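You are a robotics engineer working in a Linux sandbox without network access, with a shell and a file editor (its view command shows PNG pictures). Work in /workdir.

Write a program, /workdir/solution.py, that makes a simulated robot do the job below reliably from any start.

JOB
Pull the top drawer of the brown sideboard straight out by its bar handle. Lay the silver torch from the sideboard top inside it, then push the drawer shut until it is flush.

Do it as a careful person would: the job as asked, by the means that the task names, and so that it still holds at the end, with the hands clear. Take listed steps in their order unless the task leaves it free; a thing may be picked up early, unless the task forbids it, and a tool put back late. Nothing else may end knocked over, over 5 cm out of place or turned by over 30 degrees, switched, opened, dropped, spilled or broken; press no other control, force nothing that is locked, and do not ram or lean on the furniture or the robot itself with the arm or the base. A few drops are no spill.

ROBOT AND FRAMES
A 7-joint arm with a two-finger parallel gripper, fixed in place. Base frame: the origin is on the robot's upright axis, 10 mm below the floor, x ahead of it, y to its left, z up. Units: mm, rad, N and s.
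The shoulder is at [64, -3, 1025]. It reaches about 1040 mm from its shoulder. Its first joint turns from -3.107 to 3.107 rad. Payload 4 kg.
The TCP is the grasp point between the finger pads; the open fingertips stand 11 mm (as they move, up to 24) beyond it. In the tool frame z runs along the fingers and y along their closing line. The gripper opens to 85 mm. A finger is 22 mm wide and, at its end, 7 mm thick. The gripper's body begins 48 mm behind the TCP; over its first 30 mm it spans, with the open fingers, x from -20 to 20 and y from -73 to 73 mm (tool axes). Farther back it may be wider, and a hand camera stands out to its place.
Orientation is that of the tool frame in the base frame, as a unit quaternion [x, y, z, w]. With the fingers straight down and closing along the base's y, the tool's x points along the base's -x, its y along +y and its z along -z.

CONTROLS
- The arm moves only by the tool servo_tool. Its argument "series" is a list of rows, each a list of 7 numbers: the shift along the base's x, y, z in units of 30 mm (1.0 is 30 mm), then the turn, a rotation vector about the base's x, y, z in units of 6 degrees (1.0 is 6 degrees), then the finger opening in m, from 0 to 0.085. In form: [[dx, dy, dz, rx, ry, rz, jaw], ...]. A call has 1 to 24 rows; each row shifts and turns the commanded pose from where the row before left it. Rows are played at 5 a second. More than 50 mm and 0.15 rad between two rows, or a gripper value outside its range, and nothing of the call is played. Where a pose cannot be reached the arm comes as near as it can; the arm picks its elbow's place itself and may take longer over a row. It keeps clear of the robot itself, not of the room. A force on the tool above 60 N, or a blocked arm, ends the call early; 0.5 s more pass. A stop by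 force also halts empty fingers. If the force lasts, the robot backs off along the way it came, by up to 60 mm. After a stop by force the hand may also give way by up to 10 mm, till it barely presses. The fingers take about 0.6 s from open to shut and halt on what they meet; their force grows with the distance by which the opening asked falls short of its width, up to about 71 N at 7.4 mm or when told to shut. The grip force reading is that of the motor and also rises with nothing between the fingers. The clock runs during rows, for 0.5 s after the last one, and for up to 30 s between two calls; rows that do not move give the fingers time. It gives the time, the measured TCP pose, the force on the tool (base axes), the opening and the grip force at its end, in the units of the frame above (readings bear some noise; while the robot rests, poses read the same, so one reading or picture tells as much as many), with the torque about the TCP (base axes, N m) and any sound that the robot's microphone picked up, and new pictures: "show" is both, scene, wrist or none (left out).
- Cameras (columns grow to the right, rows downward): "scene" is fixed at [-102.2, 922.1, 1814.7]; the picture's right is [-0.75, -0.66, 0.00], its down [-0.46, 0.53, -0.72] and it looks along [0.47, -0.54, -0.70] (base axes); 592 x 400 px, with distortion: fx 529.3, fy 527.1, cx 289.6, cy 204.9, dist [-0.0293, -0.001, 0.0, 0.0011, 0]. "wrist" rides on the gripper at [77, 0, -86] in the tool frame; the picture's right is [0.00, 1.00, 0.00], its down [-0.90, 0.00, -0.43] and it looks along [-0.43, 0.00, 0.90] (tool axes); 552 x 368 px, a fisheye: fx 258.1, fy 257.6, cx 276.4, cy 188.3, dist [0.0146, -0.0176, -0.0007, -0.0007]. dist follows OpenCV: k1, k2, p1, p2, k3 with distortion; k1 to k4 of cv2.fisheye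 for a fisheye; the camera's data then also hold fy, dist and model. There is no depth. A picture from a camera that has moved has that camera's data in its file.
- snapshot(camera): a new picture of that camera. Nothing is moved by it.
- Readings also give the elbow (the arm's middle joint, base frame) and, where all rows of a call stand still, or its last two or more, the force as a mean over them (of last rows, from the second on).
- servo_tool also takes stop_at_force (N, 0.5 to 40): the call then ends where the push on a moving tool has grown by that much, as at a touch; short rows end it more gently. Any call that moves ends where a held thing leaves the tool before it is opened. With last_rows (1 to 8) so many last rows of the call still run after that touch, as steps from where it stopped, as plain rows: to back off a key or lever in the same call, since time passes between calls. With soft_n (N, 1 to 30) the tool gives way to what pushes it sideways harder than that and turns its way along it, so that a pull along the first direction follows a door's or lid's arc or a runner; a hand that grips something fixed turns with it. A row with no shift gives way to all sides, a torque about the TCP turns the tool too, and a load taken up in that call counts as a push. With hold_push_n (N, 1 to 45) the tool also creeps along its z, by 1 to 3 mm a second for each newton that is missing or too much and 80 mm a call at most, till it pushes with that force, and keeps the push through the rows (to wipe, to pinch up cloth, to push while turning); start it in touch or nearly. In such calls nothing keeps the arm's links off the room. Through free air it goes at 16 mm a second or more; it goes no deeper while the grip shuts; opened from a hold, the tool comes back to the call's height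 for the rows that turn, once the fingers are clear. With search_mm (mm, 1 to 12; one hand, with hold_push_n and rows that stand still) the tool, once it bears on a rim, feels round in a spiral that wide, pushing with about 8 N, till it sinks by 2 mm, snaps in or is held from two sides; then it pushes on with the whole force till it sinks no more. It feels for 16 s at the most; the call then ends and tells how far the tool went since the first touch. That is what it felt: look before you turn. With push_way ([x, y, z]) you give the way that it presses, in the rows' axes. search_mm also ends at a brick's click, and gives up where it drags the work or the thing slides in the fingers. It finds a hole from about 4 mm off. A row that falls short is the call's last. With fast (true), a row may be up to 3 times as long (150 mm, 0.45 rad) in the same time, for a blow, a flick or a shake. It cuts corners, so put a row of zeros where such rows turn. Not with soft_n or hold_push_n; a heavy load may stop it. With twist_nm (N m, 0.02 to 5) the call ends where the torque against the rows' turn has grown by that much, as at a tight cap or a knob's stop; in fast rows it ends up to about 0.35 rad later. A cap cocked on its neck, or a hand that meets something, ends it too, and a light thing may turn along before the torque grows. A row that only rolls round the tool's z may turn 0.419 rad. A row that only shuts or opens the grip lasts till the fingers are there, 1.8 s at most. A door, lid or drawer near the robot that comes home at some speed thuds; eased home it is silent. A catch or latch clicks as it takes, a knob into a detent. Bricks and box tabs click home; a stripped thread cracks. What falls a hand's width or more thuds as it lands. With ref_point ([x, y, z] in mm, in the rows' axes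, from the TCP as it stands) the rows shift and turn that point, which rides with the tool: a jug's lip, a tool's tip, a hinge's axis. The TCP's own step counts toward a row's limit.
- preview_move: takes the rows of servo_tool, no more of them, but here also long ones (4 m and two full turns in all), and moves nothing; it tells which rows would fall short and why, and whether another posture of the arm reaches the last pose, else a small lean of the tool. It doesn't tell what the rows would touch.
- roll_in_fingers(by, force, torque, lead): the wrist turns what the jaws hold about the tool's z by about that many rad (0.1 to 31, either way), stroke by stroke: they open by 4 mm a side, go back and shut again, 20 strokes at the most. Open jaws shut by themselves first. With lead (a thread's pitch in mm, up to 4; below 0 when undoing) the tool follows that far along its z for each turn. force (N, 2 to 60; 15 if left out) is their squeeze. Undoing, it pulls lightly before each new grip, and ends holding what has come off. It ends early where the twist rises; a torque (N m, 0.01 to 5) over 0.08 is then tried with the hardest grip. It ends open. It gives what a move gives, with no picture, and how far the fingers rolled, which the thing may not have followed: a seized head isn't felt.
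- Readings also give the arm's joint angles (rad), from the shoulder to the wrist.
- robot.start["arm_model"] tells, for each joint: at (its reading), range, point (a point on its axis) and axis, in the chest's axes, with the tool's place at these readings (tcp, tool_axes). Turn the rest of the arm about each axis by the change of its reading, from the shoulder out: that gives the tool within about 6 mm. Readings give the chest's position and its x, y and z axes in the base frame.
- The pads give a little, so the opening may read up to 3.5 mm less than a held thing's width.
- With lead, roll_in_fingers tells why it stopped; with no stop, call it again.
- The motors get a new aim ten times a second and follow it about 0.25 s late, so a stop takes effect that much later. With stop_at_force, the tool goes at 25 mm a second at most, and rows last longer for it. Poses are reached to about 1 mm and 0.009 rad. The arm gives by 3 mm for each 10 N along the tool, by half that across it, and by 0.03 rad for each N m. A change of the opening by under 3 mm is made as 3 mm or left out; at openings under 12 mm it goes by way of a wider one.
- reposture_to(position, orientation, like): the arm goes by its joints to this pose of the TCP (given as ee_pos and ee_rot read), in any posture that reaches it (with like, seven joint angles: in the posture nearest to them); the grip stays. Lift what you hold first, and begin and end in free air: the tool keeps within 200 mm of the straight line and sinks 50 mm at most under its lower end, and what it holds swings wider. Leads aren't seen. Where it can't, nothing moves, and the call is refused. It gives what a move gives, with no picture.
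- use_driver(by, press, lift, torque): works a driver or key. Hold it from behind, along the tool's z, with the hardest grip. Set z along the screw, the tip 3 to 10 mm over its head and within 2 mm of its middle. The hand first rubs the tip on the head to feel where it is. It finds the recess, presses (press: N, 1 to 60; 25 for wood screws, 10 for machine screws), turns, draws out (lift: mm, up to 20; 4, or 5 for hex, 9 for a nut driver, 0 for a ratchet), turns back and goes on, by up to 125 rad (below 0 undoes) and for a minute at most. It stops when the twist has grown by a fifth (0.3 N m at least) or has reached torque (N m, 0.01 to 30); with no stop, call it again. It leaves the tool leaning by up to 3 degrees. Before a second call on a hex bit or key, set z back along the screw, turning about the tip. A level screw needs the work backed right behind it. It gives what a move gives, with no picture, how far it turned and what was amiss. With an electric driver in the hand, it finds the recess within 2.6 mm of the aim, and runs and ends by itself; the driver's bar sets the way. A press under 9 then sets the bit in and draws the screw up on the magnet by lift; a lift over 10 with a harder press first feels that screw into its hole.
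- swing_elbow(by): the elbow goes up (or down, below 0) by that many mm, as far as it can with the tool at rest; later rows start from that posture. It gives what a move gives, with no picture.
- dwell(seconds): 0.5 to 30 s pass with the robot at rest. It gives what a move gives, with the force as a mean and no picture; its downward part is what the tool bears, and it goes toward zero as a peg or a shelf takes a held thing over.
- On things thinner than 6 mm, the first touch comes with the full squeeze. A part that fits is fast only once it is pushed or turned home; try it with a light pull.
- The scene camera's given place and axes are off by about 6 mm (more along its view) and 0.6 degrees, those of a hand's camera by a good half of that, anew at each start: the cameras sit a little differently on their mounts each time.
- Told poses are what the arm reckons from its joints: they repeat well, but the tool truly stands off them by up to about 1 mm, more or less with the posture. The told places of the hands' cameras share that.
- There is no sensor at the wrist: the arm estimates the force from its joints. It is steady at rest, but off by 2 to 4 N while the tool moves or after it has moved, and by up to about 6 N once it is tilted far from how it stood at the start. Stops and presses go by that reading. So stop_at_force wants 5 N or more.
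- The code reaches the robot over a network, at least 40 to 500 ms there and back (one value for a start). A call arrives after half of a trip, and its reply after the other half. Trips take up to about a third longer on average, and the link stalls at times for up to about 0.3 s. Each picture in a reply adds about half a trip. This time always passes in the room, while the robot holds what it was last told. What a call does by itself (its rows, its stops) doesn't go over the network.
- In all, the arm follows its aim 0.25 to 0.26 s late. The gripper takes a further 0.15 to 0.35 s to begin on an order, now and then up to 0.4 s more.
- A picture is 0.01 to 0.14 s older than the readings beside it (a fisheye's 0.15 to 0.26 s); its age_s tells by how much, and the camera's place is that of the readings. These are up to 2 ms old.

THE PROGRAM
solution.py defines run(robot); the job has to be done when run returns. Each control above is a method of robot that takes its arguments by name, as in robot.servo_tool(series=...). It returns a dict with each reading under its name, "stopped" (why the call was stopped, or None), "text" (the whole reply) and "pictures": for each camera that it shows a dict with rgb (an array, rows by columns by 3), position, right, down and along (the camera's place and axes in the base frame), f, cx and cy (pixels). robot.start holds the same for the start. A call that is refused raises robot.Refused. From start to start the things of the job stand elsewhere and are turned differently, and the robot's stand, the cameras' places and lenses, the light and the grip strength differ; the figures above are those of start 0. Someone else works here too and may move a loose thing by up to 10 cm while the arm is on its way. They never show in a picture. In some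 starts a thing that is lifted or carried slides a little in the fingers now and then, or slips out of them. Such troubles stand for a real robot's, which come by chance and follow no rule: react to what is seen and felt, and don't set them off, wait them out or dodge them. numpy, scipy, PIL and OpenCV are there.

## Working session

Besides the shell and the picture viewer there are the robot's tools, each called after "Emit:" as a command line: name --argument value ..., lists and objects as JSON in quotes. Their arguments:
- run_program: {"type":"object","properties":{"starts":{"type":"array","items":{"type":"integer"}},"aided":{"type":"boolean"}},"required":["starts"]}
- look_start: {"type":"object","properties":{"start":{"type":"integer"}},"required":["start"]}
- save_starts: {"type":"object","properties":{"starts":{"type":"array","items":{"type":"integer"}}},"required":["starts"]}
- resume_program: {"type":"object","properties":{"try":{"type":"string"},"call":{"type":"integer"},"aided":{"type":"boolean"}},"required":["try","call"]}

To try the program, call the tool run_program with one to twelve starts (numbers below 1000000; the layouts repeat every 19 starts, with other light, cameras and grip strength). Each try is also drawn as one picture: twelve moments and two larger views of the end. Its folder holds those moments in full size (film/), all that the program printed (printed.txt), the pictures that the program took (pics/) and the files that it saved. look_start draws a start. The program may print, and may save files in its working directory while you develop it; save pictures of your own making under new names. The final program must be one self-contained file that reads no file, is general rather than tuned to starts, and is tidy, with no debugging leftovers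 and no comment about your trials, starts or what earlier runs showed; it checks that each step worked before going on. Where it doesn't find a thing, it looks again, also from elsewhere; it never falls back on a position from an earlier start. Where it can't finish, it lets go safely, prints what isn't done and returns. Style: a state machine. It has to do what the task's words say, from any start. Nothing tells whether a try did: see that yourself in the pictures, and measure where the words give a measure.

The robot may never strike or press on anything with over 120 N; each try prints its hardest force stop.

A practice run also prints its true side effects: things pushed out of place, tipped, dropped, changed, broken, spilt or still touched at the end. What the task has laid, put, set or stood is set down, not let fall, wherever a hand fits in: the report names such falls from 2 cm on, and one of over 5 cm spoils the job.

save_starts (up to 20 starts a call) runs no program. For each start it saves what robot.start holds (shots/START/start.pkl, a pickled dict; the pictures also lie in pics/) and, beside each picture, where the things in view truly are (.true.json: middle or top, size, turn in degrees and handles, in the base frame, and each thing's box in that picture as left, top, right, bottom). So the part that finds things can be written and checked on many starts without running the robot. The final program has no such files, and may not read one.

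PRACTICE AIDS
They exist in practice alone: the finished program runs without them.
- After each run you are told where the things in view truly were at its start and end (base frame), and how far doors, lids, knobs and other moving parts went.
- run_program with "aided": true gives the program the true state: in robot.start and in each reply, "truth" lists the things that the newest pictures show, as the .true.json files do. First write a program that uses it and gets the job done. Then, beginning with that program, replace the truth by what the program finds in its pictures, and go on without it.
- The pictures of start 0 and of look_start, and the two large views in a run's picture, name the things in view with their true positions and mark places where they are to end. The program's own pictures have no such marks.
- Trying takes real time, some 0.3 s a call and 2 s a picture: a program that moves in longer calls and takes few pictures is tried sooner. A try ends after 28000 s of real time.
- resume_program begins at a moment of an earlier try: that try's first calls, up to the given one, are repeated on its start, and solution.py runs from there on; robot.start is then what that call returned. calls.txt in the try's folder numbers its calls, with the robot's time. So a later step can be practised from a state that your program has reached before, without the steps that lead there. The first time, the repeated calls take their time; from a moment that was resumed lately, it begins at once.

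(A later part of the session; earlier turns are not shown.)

```bash
cd /workdir && ls && cat dev/program.py
```

```text
dev
pics
runs
shots
solution.py
start0
"""Open the sideboard's top drawer, lay the torch in it and push the drawer shut.

Everything is found with the hand camera.  Once the drawer's bar is found, the work is done in the
sideboard's frame: origin at the middle of the shut top drawer's bar, x into the sideboard, y to
the left, z up.  Lengths are in mm.
"""
from collections import Counter
from itertools import product

import cv2
import numpy as np
from scipy.optimize import least_squares
from scipy.spatial import cKDTree
from scipy.spatial.transform import Rotation

X, Y, Z = np.eye(3)

# The sideboard, measured from the top drawer's bar.
BAR_LENGTH, BAR_WIDTH, BAR_SPACING = 167.0, 12.0, 236.0
TOP_Z, TOP_X, TOP_Y = 140.0, (20.0, 420.0), (-585.0, 585.0)
FLOOR_Z, FLOOR_X, FLOOR_Y = -85.0, (68.0, 388.0), (-152.0, 152.0)
WALL_Z, PANEL_Z, PANEL_X = 60.0, 120.0, 58.0
PULL_TO, OPEN_ENOUGH, FLUSH = 295.0, 275.0, 2.0

# The torch, measured from the middle of its knurled barrel towards its head.
TORCH_STATIONS, TORCH_RADII = (-60.0, 45.0, 68.0, 107.0), (14.8, 14.8, 22.0, 22.0)
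BARREL, REST_HEIGHT, REST_PITCH = 29.5, 17.6, 0.047
LYING_SPREAD = (5, 5, 0.05, 0.06, 0.001)

# The robot.
CAMERA = np.array([77.0, 0.0, -86.0])
SHOULDER, WRIST_BACK, WRIST_REACH, TWIST_LIMIT = np.array([60.0, 0.0, 1025.0]), 310.0, 715.0, 2.2
WIDE_JAW, BAR_JAW, TORCH_JAW, RELEASE_JAW = 85.0, 40.0, 52.0, 42.0
HOVER, CARRY_Z, ENTRY_HEIGHT = 150.0, TOP_Z + 170.0, TOP_Z + 45.0 - FLOOR_Z
LOOKOUT_POSTURE = [1.3, 0.4, 0.0, 1.6, 0.8, 0.9, -0.5]


# ---------------------------------------------------------------- geometry

def unit(v):
    return v / np.linalg.norm(v, axis=-1, keepdims=True)


def heading(yaw, pitch=0.0):
    yaw, pitch = np.broadcast_arrays(yaw, pitch)
    return np.stack([np.cos(yaw) * np.cos(pitch), np.sin(yaw) * np.cos(pitch), np.sin(pitch)], -1)


def turn(axis, angle):
    return Rotation.from_rotvec(axis * angle).as_matrix()


def hand_axes(lean, side):
    """Tool axes with the fingers leaning `lean` degrees from down towards x, the camera to `side`."""
    z = heading(0.0, np.radians(lean - 90))
    x = unit(side - z * (side @ z))
    return np.c_[x, np.cross(z, x), z]


def grid(xs, ys, z, step):
    x, y = np.meshgrid(np.arange(*xs, step), np.arange(*ys, step), indexing="ij")
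    return np.stack([x, y, np.full_like(x, z)], -1)


def disc(size):
    return cv2.getStructuringElement(cv2.MORPH_ELLIPSE, (size, size))


class Frame:
    """A frame given by its origin and axes (columns) in the base frame."""

    def __init__(self, origin=np.zeros(3), axes=np.eye(3)):
        self.origin, self.axes = np.array(origin, float), axes

    def from_base(self, point):
        return (np.asarray(point, float) - self.origin) @ self.axes

    def to_base(self, point):
        return point @ self.axes.T + self.origin


class View:
    """A picture of the hand's fisheye camera, corrected for how it sits on its mount."""

    def __init__(self, picture, mount=np.zeros(6), frame=Frame(), jaw=WIDE_JAW):
        self.finger_row, self.finger_column = 198 + 0.35 * jaw, 0.9 * jaw - 5
        axes = np.array([picture["right"], picture["down"], picture["along"]], float)
        self.eye = frame.from_base(picture["position"] + mount[:3] @ axes)
        self.axes = Rotation.from_rotvec(-mount[3:]).as_matrix() @ axes @ frame.axes
        self.focal = np.array([picture["f"], picture["fy"]], float)
        self.centre = np.array([picture["cx"], picture["cy"]], float)
        self.dist = np.array(picture["dist"], float)
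        self.rgb = cv2.GaussianBlur(np.asarray(picture["rgb"], np.float32), (0, 0), 0.8) + 4
        self.light = np.log(self.rgb[..., 1:].mean(-1))

    def project(self, points):
        local = (points - self.eye) @ self.axes.T
        radius = np.maximum(np.hypot(local[..., 0], local[..., 1]), 1e-9)
        angle = np.arctan2(radius, local[..., 2])
        scale = angle * np.polyval([*self.dist[::-1], 1], angle ** 2) / radius
        return local[..., :2] * scale[..., None] * self.focal + self.centre

    def rays(self, pixels):
        plane = ((pixels - self.centre) / self.focal).reshape(-1, 1, 2)
        flat = cv2.fisheye.undistortPoints(plane, np.eye(3), self.dist).reshape(-1, 2)
        return unit(np.c_[flat, np.ones(len(flat))] @ self.axes)

    def sample(self, image, points):
        """The image's values at a 2-d array of points, and which of these points are in sight."""
        pixels = self.project(points).astype(np.float32)
        column, row = pixels[..., 0] - self.centre[0], pixels[..., 1]
        seen = (row > 1) & (np.hypot(column, row - self.centre[1]) < 262)
        seen &= row < self.finger_row + 60 * (np.abs(column) < self.finger_column)
        return cv2.remap(image, pixels, None, cv2.INTER_LINEAR, borderMode=cv2.BORDER_REPLICATE), seen


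# ---------------------------------------------------------------- the drawer bars

def bright_rods(view):
    """The two end rays of each thin, bright, colourless rod that stands out from wood."""
    cool = np.exp(view.light)
    red = np.log(view.rgb[..., 0]) - view.light
    ground = cv2.morphologyEx(cv2.GaussianBlur(cool, (0, 0), 1), cv2.MORPH_OPEN, disc(27))
    count, labels = cv2.connectedComponents(((cool > 1.55 * ground) & (cool > ground + 22)).astype(np.uint8))
    rods = []
    for label in np.flatnonzero(np.bincount(labels.ravel(), minlength=count)[1:] >= 40) + 1:
        blob = (labels == label).astype(np.uint8)
        around = cv2.dilate(blob, disc(11)) > cv2.dilate(blob, disc(5))
        if np.median(red[around]) < np.median(red[blob > 0]) + 0.08:
            continue
        rays = view.rays(np.argwhere(blob)[:, ::-1])
        middle, along, across = np.linalg.svd(rays, full_matrices=False)[2]
        middle = middle * np.sign(middle @ rays[0])
        angles = np.arctan2(rays @ along, rays @ middle)
        if np.ptp(angles) > max(0.1, 24 * np.std(rays @ across)):
            rods.append(np.array([np.cos(a) * middle + np.sin(a) * along for a in (angles.min(), angles.max())]))
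    return rods


def bar_ends(middle, yaw, length=BAR_LENGTH):
    return middle + np.outer([-0.5, 0.5], heading(yaw + np.pi / 2)) * length


def level_bars(view):
    """Middle and facing of each rod below the camera, taken as a level drawer bar."""
    bars = []
    for rod in bright_rods(view):
        if rod[:, 2].max() < -0.2:
            ends = rod / -rod[:, 2:]
            ends *= (BAR_LENGTH + 4) / np.linalg.norm(ends[1] - ends[0])
            inward = np.cross(ends[1] - ends[0], Z)
            inward *= np.sign(inward @ ends.mean(0))
            bars.append((view.eye + ends.mean(0), np.arctan2(inward[1], inward[0])))
    return bars


def top_bar(bars):
    """The highest bar that has a like one a drawer's height below it."""
    stacked = [(middle, yaw) for (middle, yaw), (lower, lower_yaw) in product(bars, bars)
               if np.linalg.norm(middle - lower - BAR_SPACING * Z) < 50 and np.cos(yaw - lower_yaw) > 0.99]
    return max(stacked, key=lambda bar: bar[0][2], default=None)


def matching_rod(view, rods, ends, tolerance):
    """The rod whose end rays pass nearest to these ends, in their order."""
    def miss(rod):
        return np.linalg.norm(np.cross(ends - view.eye, rod), axis=1).max()
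    near = [way for rod in rods for way in (rod, rod[::-1]) if miss(way) < tolerance]
    return min(near, key=miss, default=None)


def calibrate(pictures, middle, yaw):
    """Fit the camera's mount and the two upper bars to their sights from many sides.

    Returns the mount, the middles of the two bars and their facing, or None without enough sights.
    """
    guesses, sights = np.array([middle, middle - BAR_SPACING * Z]), []
    for view in map(View, pictures):
        rods = bright_rods(view)
        for bar, guess in enumerate(guesses):
            rod = matching_rod(view, rods, bar_ends(guess, yaw), 30)
            if rod is not None:
                sights.append((bar, view, rod @ view.axes.T))
    if sum(bar == 0 for bar, _, _ in sights) < 3:
        return None

    def misfit(x):
        mount, bars, (facing, length, blur) = x[:6], x[6:12].reshape(2, 3), x[12:]
        errors = [mount[:3] / 12, mount[3:] / 0.02, (bars[0] - bars[1] - BAR_SPACING * Z) / 100,
                  [(length - BAR_LENGTH) / 3, (blur - 0.5) / 1.7]]
        for bar, view, rod in sights:
            rays = Rotation.from_rotvec(mount[3:]).apply(rod) @ view.axes
            ways = bar_ends(bars[bar], facing, length) - view.eye - mount[:3] @ view.axes
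            normal, distance = unit(np.cross(*rays)), np.linalg.norm(ways, axis=1)
            overhang = 6 * np.abs(unit(ways) @ heading(facing + np.pi / 2)) + blur * distance / view.focal[0]
            lengthwise = np.sum(ways * np.cross(normal, rays), 1) + (-1, 1) * overhang
            errors += [error / np.hypot(1, distance / 250) for error in (ways @ normal, 0.4 * lengthwise)]
        return np.concatenate(errors)

    start = np.r_[np.zeros(6), guesses.ravel(), yaw, BAR_LENGTH, 0.5]
    scale = np.r_[1, 1, 1, 0.003, 0.003, 0.003, np.ones(6), 0.01, 1, 1]
    x = least_squares(misfit, start, x_scale=scale, loss="soft_l1", f_scale=0.5).x
    return x[:6], x[6:12].reshape(2, 3), x[12]


def drawer_opening(view):
    """How far the top drawer is out, from a view in the sideboard's frame, or None."""
    for rod in bright_rods(view):
        normal = np.cross(*rod)
        opening = -(view.eye @ normal) / normal[0]
        if -30 < opening < 340 and matching_rod(view, [rod], bar_ends(-opening * X, 0.0), 14) is not None:
            return opening
    return None


# ---------------------------------------------------------------- the torch

def torch_radius(station):
    return np.interp(station, TORCH_STATIONS, TORCH_RADII)


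def outline_score(view, poses, reach, contrast):
    """How much brighter than its surroundings the torch's outline is (-1 to 1) at each pose.

    A pose is the barrel's middle, then the yaw and the pitch of the way to the head.
    """
    middle, axis = poses[:, None, :3], heading(poses[:, 3], poses[:, 4])[:, None]
    side = np.cross(axis, middle - view.eye)
    distance = np.linalg.norm(side, axis=-1, keepdims=True)
    side = side / distance
    facing = np.cross(axis, side)
    stations = np.linspace(TORCH_STATIONS[0] + 4, TORCH_STATIONS[-1] - 4, 24)[:, None]
    width = torch_radius(stations)
    width = width * np.sqrt(1 + (width / distance) ** 2)
    arc = np.linspace(-0.9, 0.9, 6)[:, None]
    edges = [(middle + stations * axis + sign * width * side, sign * side) for sign in (-1, 1)]
    for end, sign in ((0, -1), (-1, 1)):
        centre = middle + TORCH_STATIONS[end] * axis
        bulge = sign * np.sign(np.sum((centre - view.eye) * axis, -1, keepdims=True)) * facing
        edges.append((centre + TORCH_RADII[end] * (np.sin(arc) * side + np.cos(arc) * bulge), sign * axis))
    inner, _ = view.sample(view.light, np.concatenate([p - reach * n for p, n in edges], 1))
    outer, seen = view.sample(view.light, np.concatenate([p + reach * n for p, n in edges], 1))
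    return (np.tanh((inner - outer) / contrast) * seen).sum(1) / np.maximum(seen.sum(1), 0.45 * seen.shape[1])


def fit_torch(views, pose, spread, contrast=0.25):
    """The pose near `pose` whose outline suits the views best, and its score."""
    random = np.random.default_rng(0)
    prior, spread = np.array(pose, float), np.array(spread, float)
    pose, covariance = prior, np.diag(spread ** 2)
    for reach in (7, 6, 5, 4, 3, 3, 2.5, 2.5, 2, 2):
        poses = random.multivariate_normal(pose, covariance, 400)
        scores = np.mean([outline_score(view, poses, reach, contrast) for view in views], 0)
        best = poses[np.argsort(0.004 * (((poses - prior) / spread) ** 2).sum(1) - scores)[:40]]
        pose, covariance = best.mean(0), 1.6 * np.cov(best.T) + np.diag((0.03 * spread) ** 2)
    return pose, np.mean([outline_score(view, pose[None], 3, contrast) for view in views])


def locate_torch(views, xs, ys, ground, contrast=0.25, cell=3.0):
    """The best pose, and its score, of a torch that lies on a level patch."""
    points = grid((xs[0] - 90, xs[1] + 90), (ys[0] - 90, ys[1] + 90), ground + 20, cell)
    shine, count = np.zeros((2, *points.shape[:2]), np.float32)
    for view in views:
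        light, seen = view.sample(view.light, points)
        shine += np.tanh(cv2.morphologyEx(light, cv2.MORPH_TOPHAT, disc(21)) / (1.5 * contrast)) * seen
        count += seen
    shine /= np.maximum(count, 1)
    offsets = grid((-40 * cell, 41 * cell), (-40 * cell, 41 * cell), 0.0, cell)
    yaws, matches = np.radians(np.arange(0, 360, 7.5)), []
    for yaw in yaws:
        along, across = offsets @ heading(yaw), np.abs(offsets @ heading(yaw + np.pi / 2))
        outside = np.max([across - torch_radius(along), TORCH_STATIONS[0] - along, along - TORCH_STATIONS[-1]], 0)
        body, rim = outside < 0, (outside > 3) & (outside < 13)
        matches.append(cv2.filter2D(shine, -1, (body / body.sum() - rim / rim.sum()).astype(np.float32)))
    match, way = np.max(matches, 0), np.argmax(matches, 0)
    match[(points[..., :2] < (xs[0], ys[0])).any(-1) | (points[..., :2] > (xs[1], ys[1])).any(-1)] = -1
    found = []
    for _ in range(3):
        peak = np.unravel_index(match.argmax(), match.shape)
        match[np.linalg.norm(points - points[peak], axis=-1) < 40] = -1
        pose = np.r_[points[peak][:2], ground + REST_HEIGHT, yaws[way[peak]], REST_PITCH]
        good = sorted(views, key=lambda view: -outline_score(view, pose[None], 7, contrast)[0])[:2]
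        found.append(fit_torch(good, pose, LYING_SPREAD, contrast))
    return max(found, key=lambda result: result[1])


# ---------------------------------------------------------------- what stands around

def bare_mask(view, patch):
    """Which pixels belong to the wide, smooth surface whose colour prevails on the patch."""
    logs = np.log(cv2.GaussianBlur(view.rgb, (0, 0), 0.8))
    edges = cv2.morphologyEx(logs.mean(-1), cv2.MORPH_GRADIENT, disc(3))
    looks = np.dstack([logs[..., 0] - logs[..., 1], logs[..., 2] - logs[..., 1], logs.mean(-1), edges])
    values, seen = view.sample(looks, patch)
    usual = np.median(values[seen], 0)
    change = looks - usual
    plain = ((change > (-0.09, -0.14, -0.8, -1)) & (change < (0.12, 0.14, 0.45, 0.05 + usual[3]))).all(-1)
    _, labels = cv2.connectedComponents(cv2.erode(plain.astype(np.uint8), disc(9)))
    shares = np.bincount(view.sample(labels.astype(np.float32), patch)[0][seen].astype(int), minlength=labels.max() + 1)
    wide = (shares > 0.08 * seen.sum())[labels] & (labels > 0)
    return cv2.dilate(wide.astype(np.float32), disc(13))


def clutter(views, xs, ys, ground, cell=4.0):
    """Places and heights of the things on a level patch: the space through which no view sees it bare."""
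    patch = grid(xs, ys, ground, cell)
    masks = [bare_mask(view, patch) for view in views]
    standing, heights = np.ones(patch.shape[:2], bool), np.zeros(patch.shape[:2])
< truncated lines 316-504 >
...      return self.reading["pictures"]["wrist"]

    def look(self, in_tool_frame=False):
        picture = self.picture()
        return View(picture, self.mount, self.tool if in_tool_frame else self.frame, self.reading["finger_gap"])

    def look_down(self, x, y, height, lean=25):
        """A view with the camera at this height over the sideboard's top."""
        axes = hand_axes(lean, X)
        self.jaw = WIDE_JAW
        self.travel(np.array([x, y, TOP_Z + height]) - axes @ CAMERA, axes)
        return self.look()


# ---------------------------------------------------------------- the job

class Job:
    """The state machine.  Each state does one step, checks it and returns the next state."""

    MOST_VISITS = 7

    def __init__(self, robot):
        self.arm, self.visits = Arm(robot), Counter()
        self.to_do = ["open the top drawer", "lay the torch in it", "push it shut"]
        self.pictures = [robot.start["pictures"]["wrist"]]
        self.opening = 0.0
        self.empty_drawer, self.drawer_obstacles = [], None
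        self.torch, self.top_obstacles = None, None
        self.pick, self.held, self.place = None, None, None

    def run(self):
        state = self.find_drawer
        try:
            while state:
                self.visits[state] += 1
                if self.visits[state] > self.MOST_VISITS:
                    raise Trouble(f"too many tries to {state.__name__.replace('_', ' ')}")
                state = state()
            print("Done: the torch lies in the top drawer, which is shut.")
        except (Trouble, self.arm.robot.Refused) as trouble:
            self.let_go()
            print(f"Stopped ({trouble}). Not done: {', '.join(self.to_do)}.")

    def let_go(self):
        """Take the hand off whatever it grips; a held torch is first put back where it lay."""
        arm = self.arm
        if arm.holds(BARREL):
            self.put_back()
        elif arm.jaw == 0:
            arm.grip(BAR_JAW)
            arm.shift(-90 * arm.axes[:, 2], step=15)

    # ---- opening the drawer

    def find_drawer(self):
        """Look for the stack of bars from high lookouts near the robot."""
        arm, bars = self.arm, []
        arm.move(np.array([min(arm.position[0], 330), arm.position[1], 1100]), arm.axes)
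        arm.reposture(np.array([280.0, 480, 1000]), hand_axes(35, Y), LOOKOUT_POSTURE)
        for bearing, height, lean in ((0, 1000, 35), (0, 900, 50), (-25, 1000, 40), (-50, 1050, 40), (25, 1000, 40)):
            swing = turn(Z, np.radians(bearing))
            arm.move(swing @ (280.0, 480, height), swing @ hand_axes(lean, Y))
            self.pictures.append(arm.picture())
            bars += level_bars(View(self.pictures[-1]))
            bar = top_bar(bars)
            if bar:
                arm.frame = Frame(bar[0], turn(Z, bar[1]))
                return self.measure_bar
        raise Trouble("the sideboard's drawers were not found")

    def measure_bar(self):
        """Fix the bar's place, and the camera's, from closer views."""
        arm = self.arm
        for position, lean, side in (((-200, 0, 170), 45, X), ((-220, 0, 130), 60, Y), ((-130, -30, 20), 80, Y),
                                     ((-75, 0, 45), 60, Y)):
            arm.move(np.array(position, float), hand_axes(lean, side))
            self.pictures.append(arm.picture())
        fit = calibrate(self.pictures, arm.frame.origin, np.arctan2(arm.frame.axes[1, 0], arm.frame.axes[0, 0]))
        if fit is None:
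            arm.move(np.array([-220.0, 0, 300]), hand_axes(45, Y))
            arm.frame = Frame()
            return self.find_drawer
        arm.mount, (top, below), yaw = fit
        ajar = (below - top) @ heading(yaw)
        self.opening = ajar if ajar > 5 else 0.0
        arm.frame = Frame(top + self.opening * heading(yaw), turn(Z, yaw))
        return self.pull_drawer

    def measure_opening(self):
        """Stand off from the bar and see how far the drawer is out."""
        arm, axes = self.arm, hand_axes(60, Y)
        for back, rise in ((70, 0), (110, 0), (90, 70), (60, 200)):
            arm.move(-self.opening * X - back * axes[:, 2] + rise * Z, axes)
            opening = drawer_opening(arm.look())
            if opening is not None:
                self.opening = opening
                return
        raise Trouble("the drawer's bar was lost from sight")

    def take_bar(self, lean):
        """Grip the bar's middle.  Returns where the TCP will be with the drawer shut, or None on a miss."""
        arm, axes = self.arm, hand_axes(lean, Y)
        arm.jaw = BAR_JAW if lean > 55 else 30.0
        arm.move(-self.opening * X - 45 * axes[:, 2], axes)
        arm.move(-self.opening * X - 2 * axes[:, 2], axes, step=10, stop_at_force=10)
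        arm.grip(0, soft_n=4)
        return arm.position[0] + self.opening if arm.holds(BAR_WIDTH) else None

    def slide_drawer(self, goal, step):
        """Move the gripped bar along the runners till the TCP is at `goal`, giving way sideways."""
        for _ in range(5):
            left = goal - self.arm.position[0]
            if abs(left) < 8 or not self.arm.holds(BAR_WIDTH):
                return
            self.arm.shift(left * X, step=step, soft_n=8)

    def leave_bar(self, shut_x):
        arm = self.arm
        if shut_x is not None:
            self.opening = float(np.clip(shut_x - arm.position[0], 0, PULL_TO))
        arm.grip(BAR_JAW)
        arm.shift(-60 * arm.axes[:, 2], step=30)
        self.measure_opening()

    def pull_drawer(self):
        """Pull the drawer straight out; after a slip the fingers come down more steeply on the bar."""
        shut_x = self.take_bar(60 if self.visits[self.pull_drawer] == 1 else 46)
        if shut_x is not None:
            self.arm.shift(-min(30, PULL_TO - self.opening) * X, step=5, soft_n=8)
            self.slide_drawer(shut_x - PULL_TO, 12)
        self.leave_bar(shut_x)
        if self.opening < OPEN_ENOUGH:
            return self.pull_drawer
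        self.to_do.pop(0)
        self.arm.move(self.above_bar(), hand_axes(45, Y))
        return self.look_inside

    def above_bar(self):
        return np.array([-self.opening - 60, 0, PANEL_Z + 135])

    def drawer_views(self):
        return [self.arm.look_down(-130, y, 260) for y in (80, -80)]

    def drawer_floor(self):
        return (FLOOR_X[0] - self.opening + 12, TOP_X[0] + 20), (FLOOR_Y[0] + 12, FLOOR_Y[1] - 12)

    def look_inside(self):
        """Note the drawer's walls and what already lies in it."""
        self.empty_drawer = self.drawer_views()
        places, _ = clutter(self.empty_drawer, *self.drawer_floor(), FLOOR_Z)
        front, panel, (right, left) = FLOOR_X[0] - self.opening, PANEL_X - self.opening, FLOOR_Y
        self.drawer_obstacles = cKDTree(np.r_[
            columns(places, 24.0),
            fence((front, right), (TOP_X[0], right), FLOOR_Z, WALL_Z),
            fence((front, left), (TOP_X[0], left), FLOOR_Z, WALL_Z),
            fence((front, right), (front, left), FLOOR_Z, WALL_Z),
            fence((panel, right - 45), (panel, left + 45), WALL_Z, PANEL_Z),
            fence((TOP_X[0], -320), (TOP_X[0], 320), FLOOR_Z, TOP_Z)])
        return self.find_torch

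    # ---- fetching the torch

    def find_torch(self):
        """Search the top from above, then map what stands round the torch."""
        arm, views = self.arm, []
        for x, y, lean in ((-10, -220, 35), (-10, -500, 35), (140, -400, 25), (-10, 0, 35), (-10, 300, 35)):
            views.append(arm.look_down(x, y, 350, lean))
            if len(views) < 2:
                continue
            pose, score = locate_torch(views[-2:], TOP_X, TOP_Y, TOP_Z)
            if score < 0.5:
                continue
            above = arm.look_down(min(pose[0] - 30, 180), pose[1], 350)
            pose, score = fit_torch([above], pose, LYING_SPREAD)
            if score > 0.6:
                self.map_top(pose, [*views, above])
                return self.grasp_torch
            views.clear()
        return self.check_drawer if self.held is not None else self.find_torch

    def map_top(self, torch, views):
        places, heights = clutter(views, (TOP_X[0] + 18, TOP_X[1] - 10), (TOP_Y[0] + 12, TOP_Y[1] - 12), TOP_Z)
        along, across = (places - torch[:3]) @ heading(torch[3]), (places - torch[:3]) @ heading(torch[3] + np.pi / 2)
        other = (np.abs(across) > torch_radius(along) + 18) | (np.abs(along - np.mean(TORCH_STATIONS[::3])) > 100)
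        wall = fence((TOP_X[1], TOP_Y[0] - 150), (TOP_X[1], TOP_Y[1]), TOP_Z, TOP_Z + 400)
        self.torch, self.top_obstacles = torch, cKDTree(np.r_[columns(places[other], heights[other]), wall])

    def grasp_torch(self):
        """Come down on the barrel in stages, checking each time that the torch is still there, and lift it."""
        arm = self.arm
        way = plan_grasp(arm.frame, self.torch, self.top_obstacles)
        position, axes, _ = grasp_pose(self.torch, way)
        arm.jaw = TORCH_JAW
        for back, options in ((HOVER, {}), (65, dict(step=20)), (0, dict(step=5, stop_at_force=10))):
            arm.move(position - back * axes[:, 2], axes, **options)
            pose, score = fit_torch([arm.look()], self.torch, LYING_SPREAD)
            if score < 0.5 or np.linalg.norm(pose[:3] - self.torch[:3]) > 12:
                return self.back_off
            if back:
                self.torch = pose
                position, axes, _ = grasp_pose(pose, way)
        if np.linalg.norm(position - arm.position) > 10:
            return self.back_off
        arm.grip(0)
        if not arm.holds(BARREL):
            return self.back_off
        along = heading(*self.torch[3:]) @ arm.axes
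        self.pick, self.place = (arm.position, arm.axes), None
        self.held = np.r_[(self.torch[:3] - arm.position) @ arm.axes * (1, 0, 1), np.pi * (along[0] < 0), np.arcsin(along[2])]
        arm.shift(-HOVER * arm.axes[:, 2], step=15)
        return self.carry_torch

    def back_off(self):
        """Take the empty hand up and away, to look for the torch afresh."""
        arm = self.arm
        over_drawer = arm.position[0] < TOP_X[0]
        if arm.jaw == 0:
            arm.grip(TORCH_JAW)
        way_up = Z if over_drawer else arm.axes[:, 2] / arm.axes[2, 2]
        arm.shift(max(CARRY_Z - 20 - arm.position[2], 0) * way_up, step=25)
        arm.travel(np.array([min(arm.position[0], 0), arm.position[1], CARRY_Z + 60]), arm.axes)
        return self.check_drawer if over_drawer else self.find_torch

    def still_held(self):
        """Feel that the torch is in the fingers; where it is seen to have slid, plan its laying anew."""
        arm = self.arm
        view = arm.look(in_tool_frame=True)
        if not arm.holds(BARREL):
            return False
        _, as_before = fit_torch([view], self.held, (1.5, 1.5, 1.5, 0.015, 0.02), 0.15)
        pose, score = fit_torch([view], self.held, (7, 1.5, 3, 0.015, 0.12), 0.15)
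        if score > max(0.7, as_before + 0.3):
            self.held, self.place = pose, None
        if self.place is None:
            self.place = plan_laying(arm.frame, self.held, arm.position, arm.axes, self.drawer_obstacles, self.opening)[:2]
        return True

    def carry_torch(self):
        """Carry the torch along the top's front strip, so that it is never over the open floor."""
        arm = self.arm
        start = arm.position[1]
        corner = np.clip(start, -170, 170)
        for x, y, turned in ((70, start, False), (60, corner, True), (-70, 0.4 * corner, True)):
            if not self.still_held():
                return self.back_off
            if not arm.travel(np.array([x, y, CARRY_Z]), self.place[1] if turned else arm.axes, step=25):
                return self.put_back if arm.holds(BARREL) else self.back_off
        return self.lay_torch

    def put_back(self):
        """Set the torch down again where it was taken up, to grasp it anew."""
        arm, (position, axes) = self.arm, self.pick
        arm.shift(max(CARRY_Z - 40 - arm.position[2], 0) * Z, step=20)
        arm.travel(np.r_[np.minimum(arm.position[0], -30), arm.position[1], CARRY_Z], arm.axes, step=25)
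        arm.travel(np.array([70, position[1], CARRY_Z]), axes, step=25)
        arm.move(position - HOVER * axes[:, 2], axes, step=25)
        arm.move(position - 40 * axes[:, 2], axes, step=10)
        arm.shift(55 * axes[:, 2], step=3, stop_at_force=16)
        arm.grip(TORCH_JAW)
        arm.shift(-HOVER * axes[:, 2], step=20)
        return self.back_off

    # ---- laying it in and shutting the drawer

    def lay_torch(self):
        """Lower the torch in stages till the floor bears it, and let go."""
        arm = self.arm
        for height in (ENTRY_HEIGHT, 110, 35):
            if not self.still_held():
                return self.back_off
            position, axes = self.place
            lined_up = height == ENTRY_HEIGHT or arm.move(np.r_[position[:2], arm.position[2]], axes, step=15)
            if not (lined_up and arm.move(position + height * Z, axes, step=20)):
                return self.put_back if arm.holds(BARREL) else self.back_off
        for force in (12, 22):
            arm.shift((position[2] - 25 - arm.position[2]) * Z, step=3, stop_at_force=force)
            if arm.position[2] < position[2] + 10:
                arm.grip(RELEASE_JAW)
                arm.shift(30 * Z, step=10)
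                arm.shift((position[2] + ENTRY_HEIGHT - arm.position[2]) * Z, step=30)
                return self.check_drawer
        return self.put_back

    def check_drawer(self):
        """See that the torch lies on the drawer's floor: it is what has appeared since the drawer was empty."""
        views = self.drawer_views()
        for view, empty in zip(views, self.empty_drawer):
            view.light = view.light - empty.light
        _, score = locate_torch(views, *self.drawer_floor(), FLOOR_Z, 0.15)
        if score < 0.45:
            return self.find_torch
        self.to_do.pop(0)
        self.arm.jaw = BAR_JAW
        self.arm.move(self.above_bar(), hand_axes(45, Y))
        self.measure_opening()
        return self.push_drawer

    def push_drawer(self):
        """Push the drawer in by its bar, ease it home against its stop and see that it is flush."""
        arm = self.arm
        shut_x = self.take_bar(60 if self.visits[self.push_drawer] == 1 else 46)
        if shut_x is not None:
            if self.opening > 35:
                self.slide_drawer(shut_x - 25, 12)
            for force in (18, 28, 40):
                free = arm.shift((shut_x - arm.position[0] + 40) * X, step=3, stop_at_force=force)
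                if not arm.holds(BAR_WIDTH) or not free and arm.position[0] > shut_x - 1.5:
                    break
        self.leave_bar(shut_x)
        if self.opening > FLUSH:
            return self.push_drawer
        self.to_do.pop(0)
        arm.move(np.array([-200.0, 0, 150]), hand_axes(60, Y))
        return None


def run(robot):
    Job(robot).run()
```

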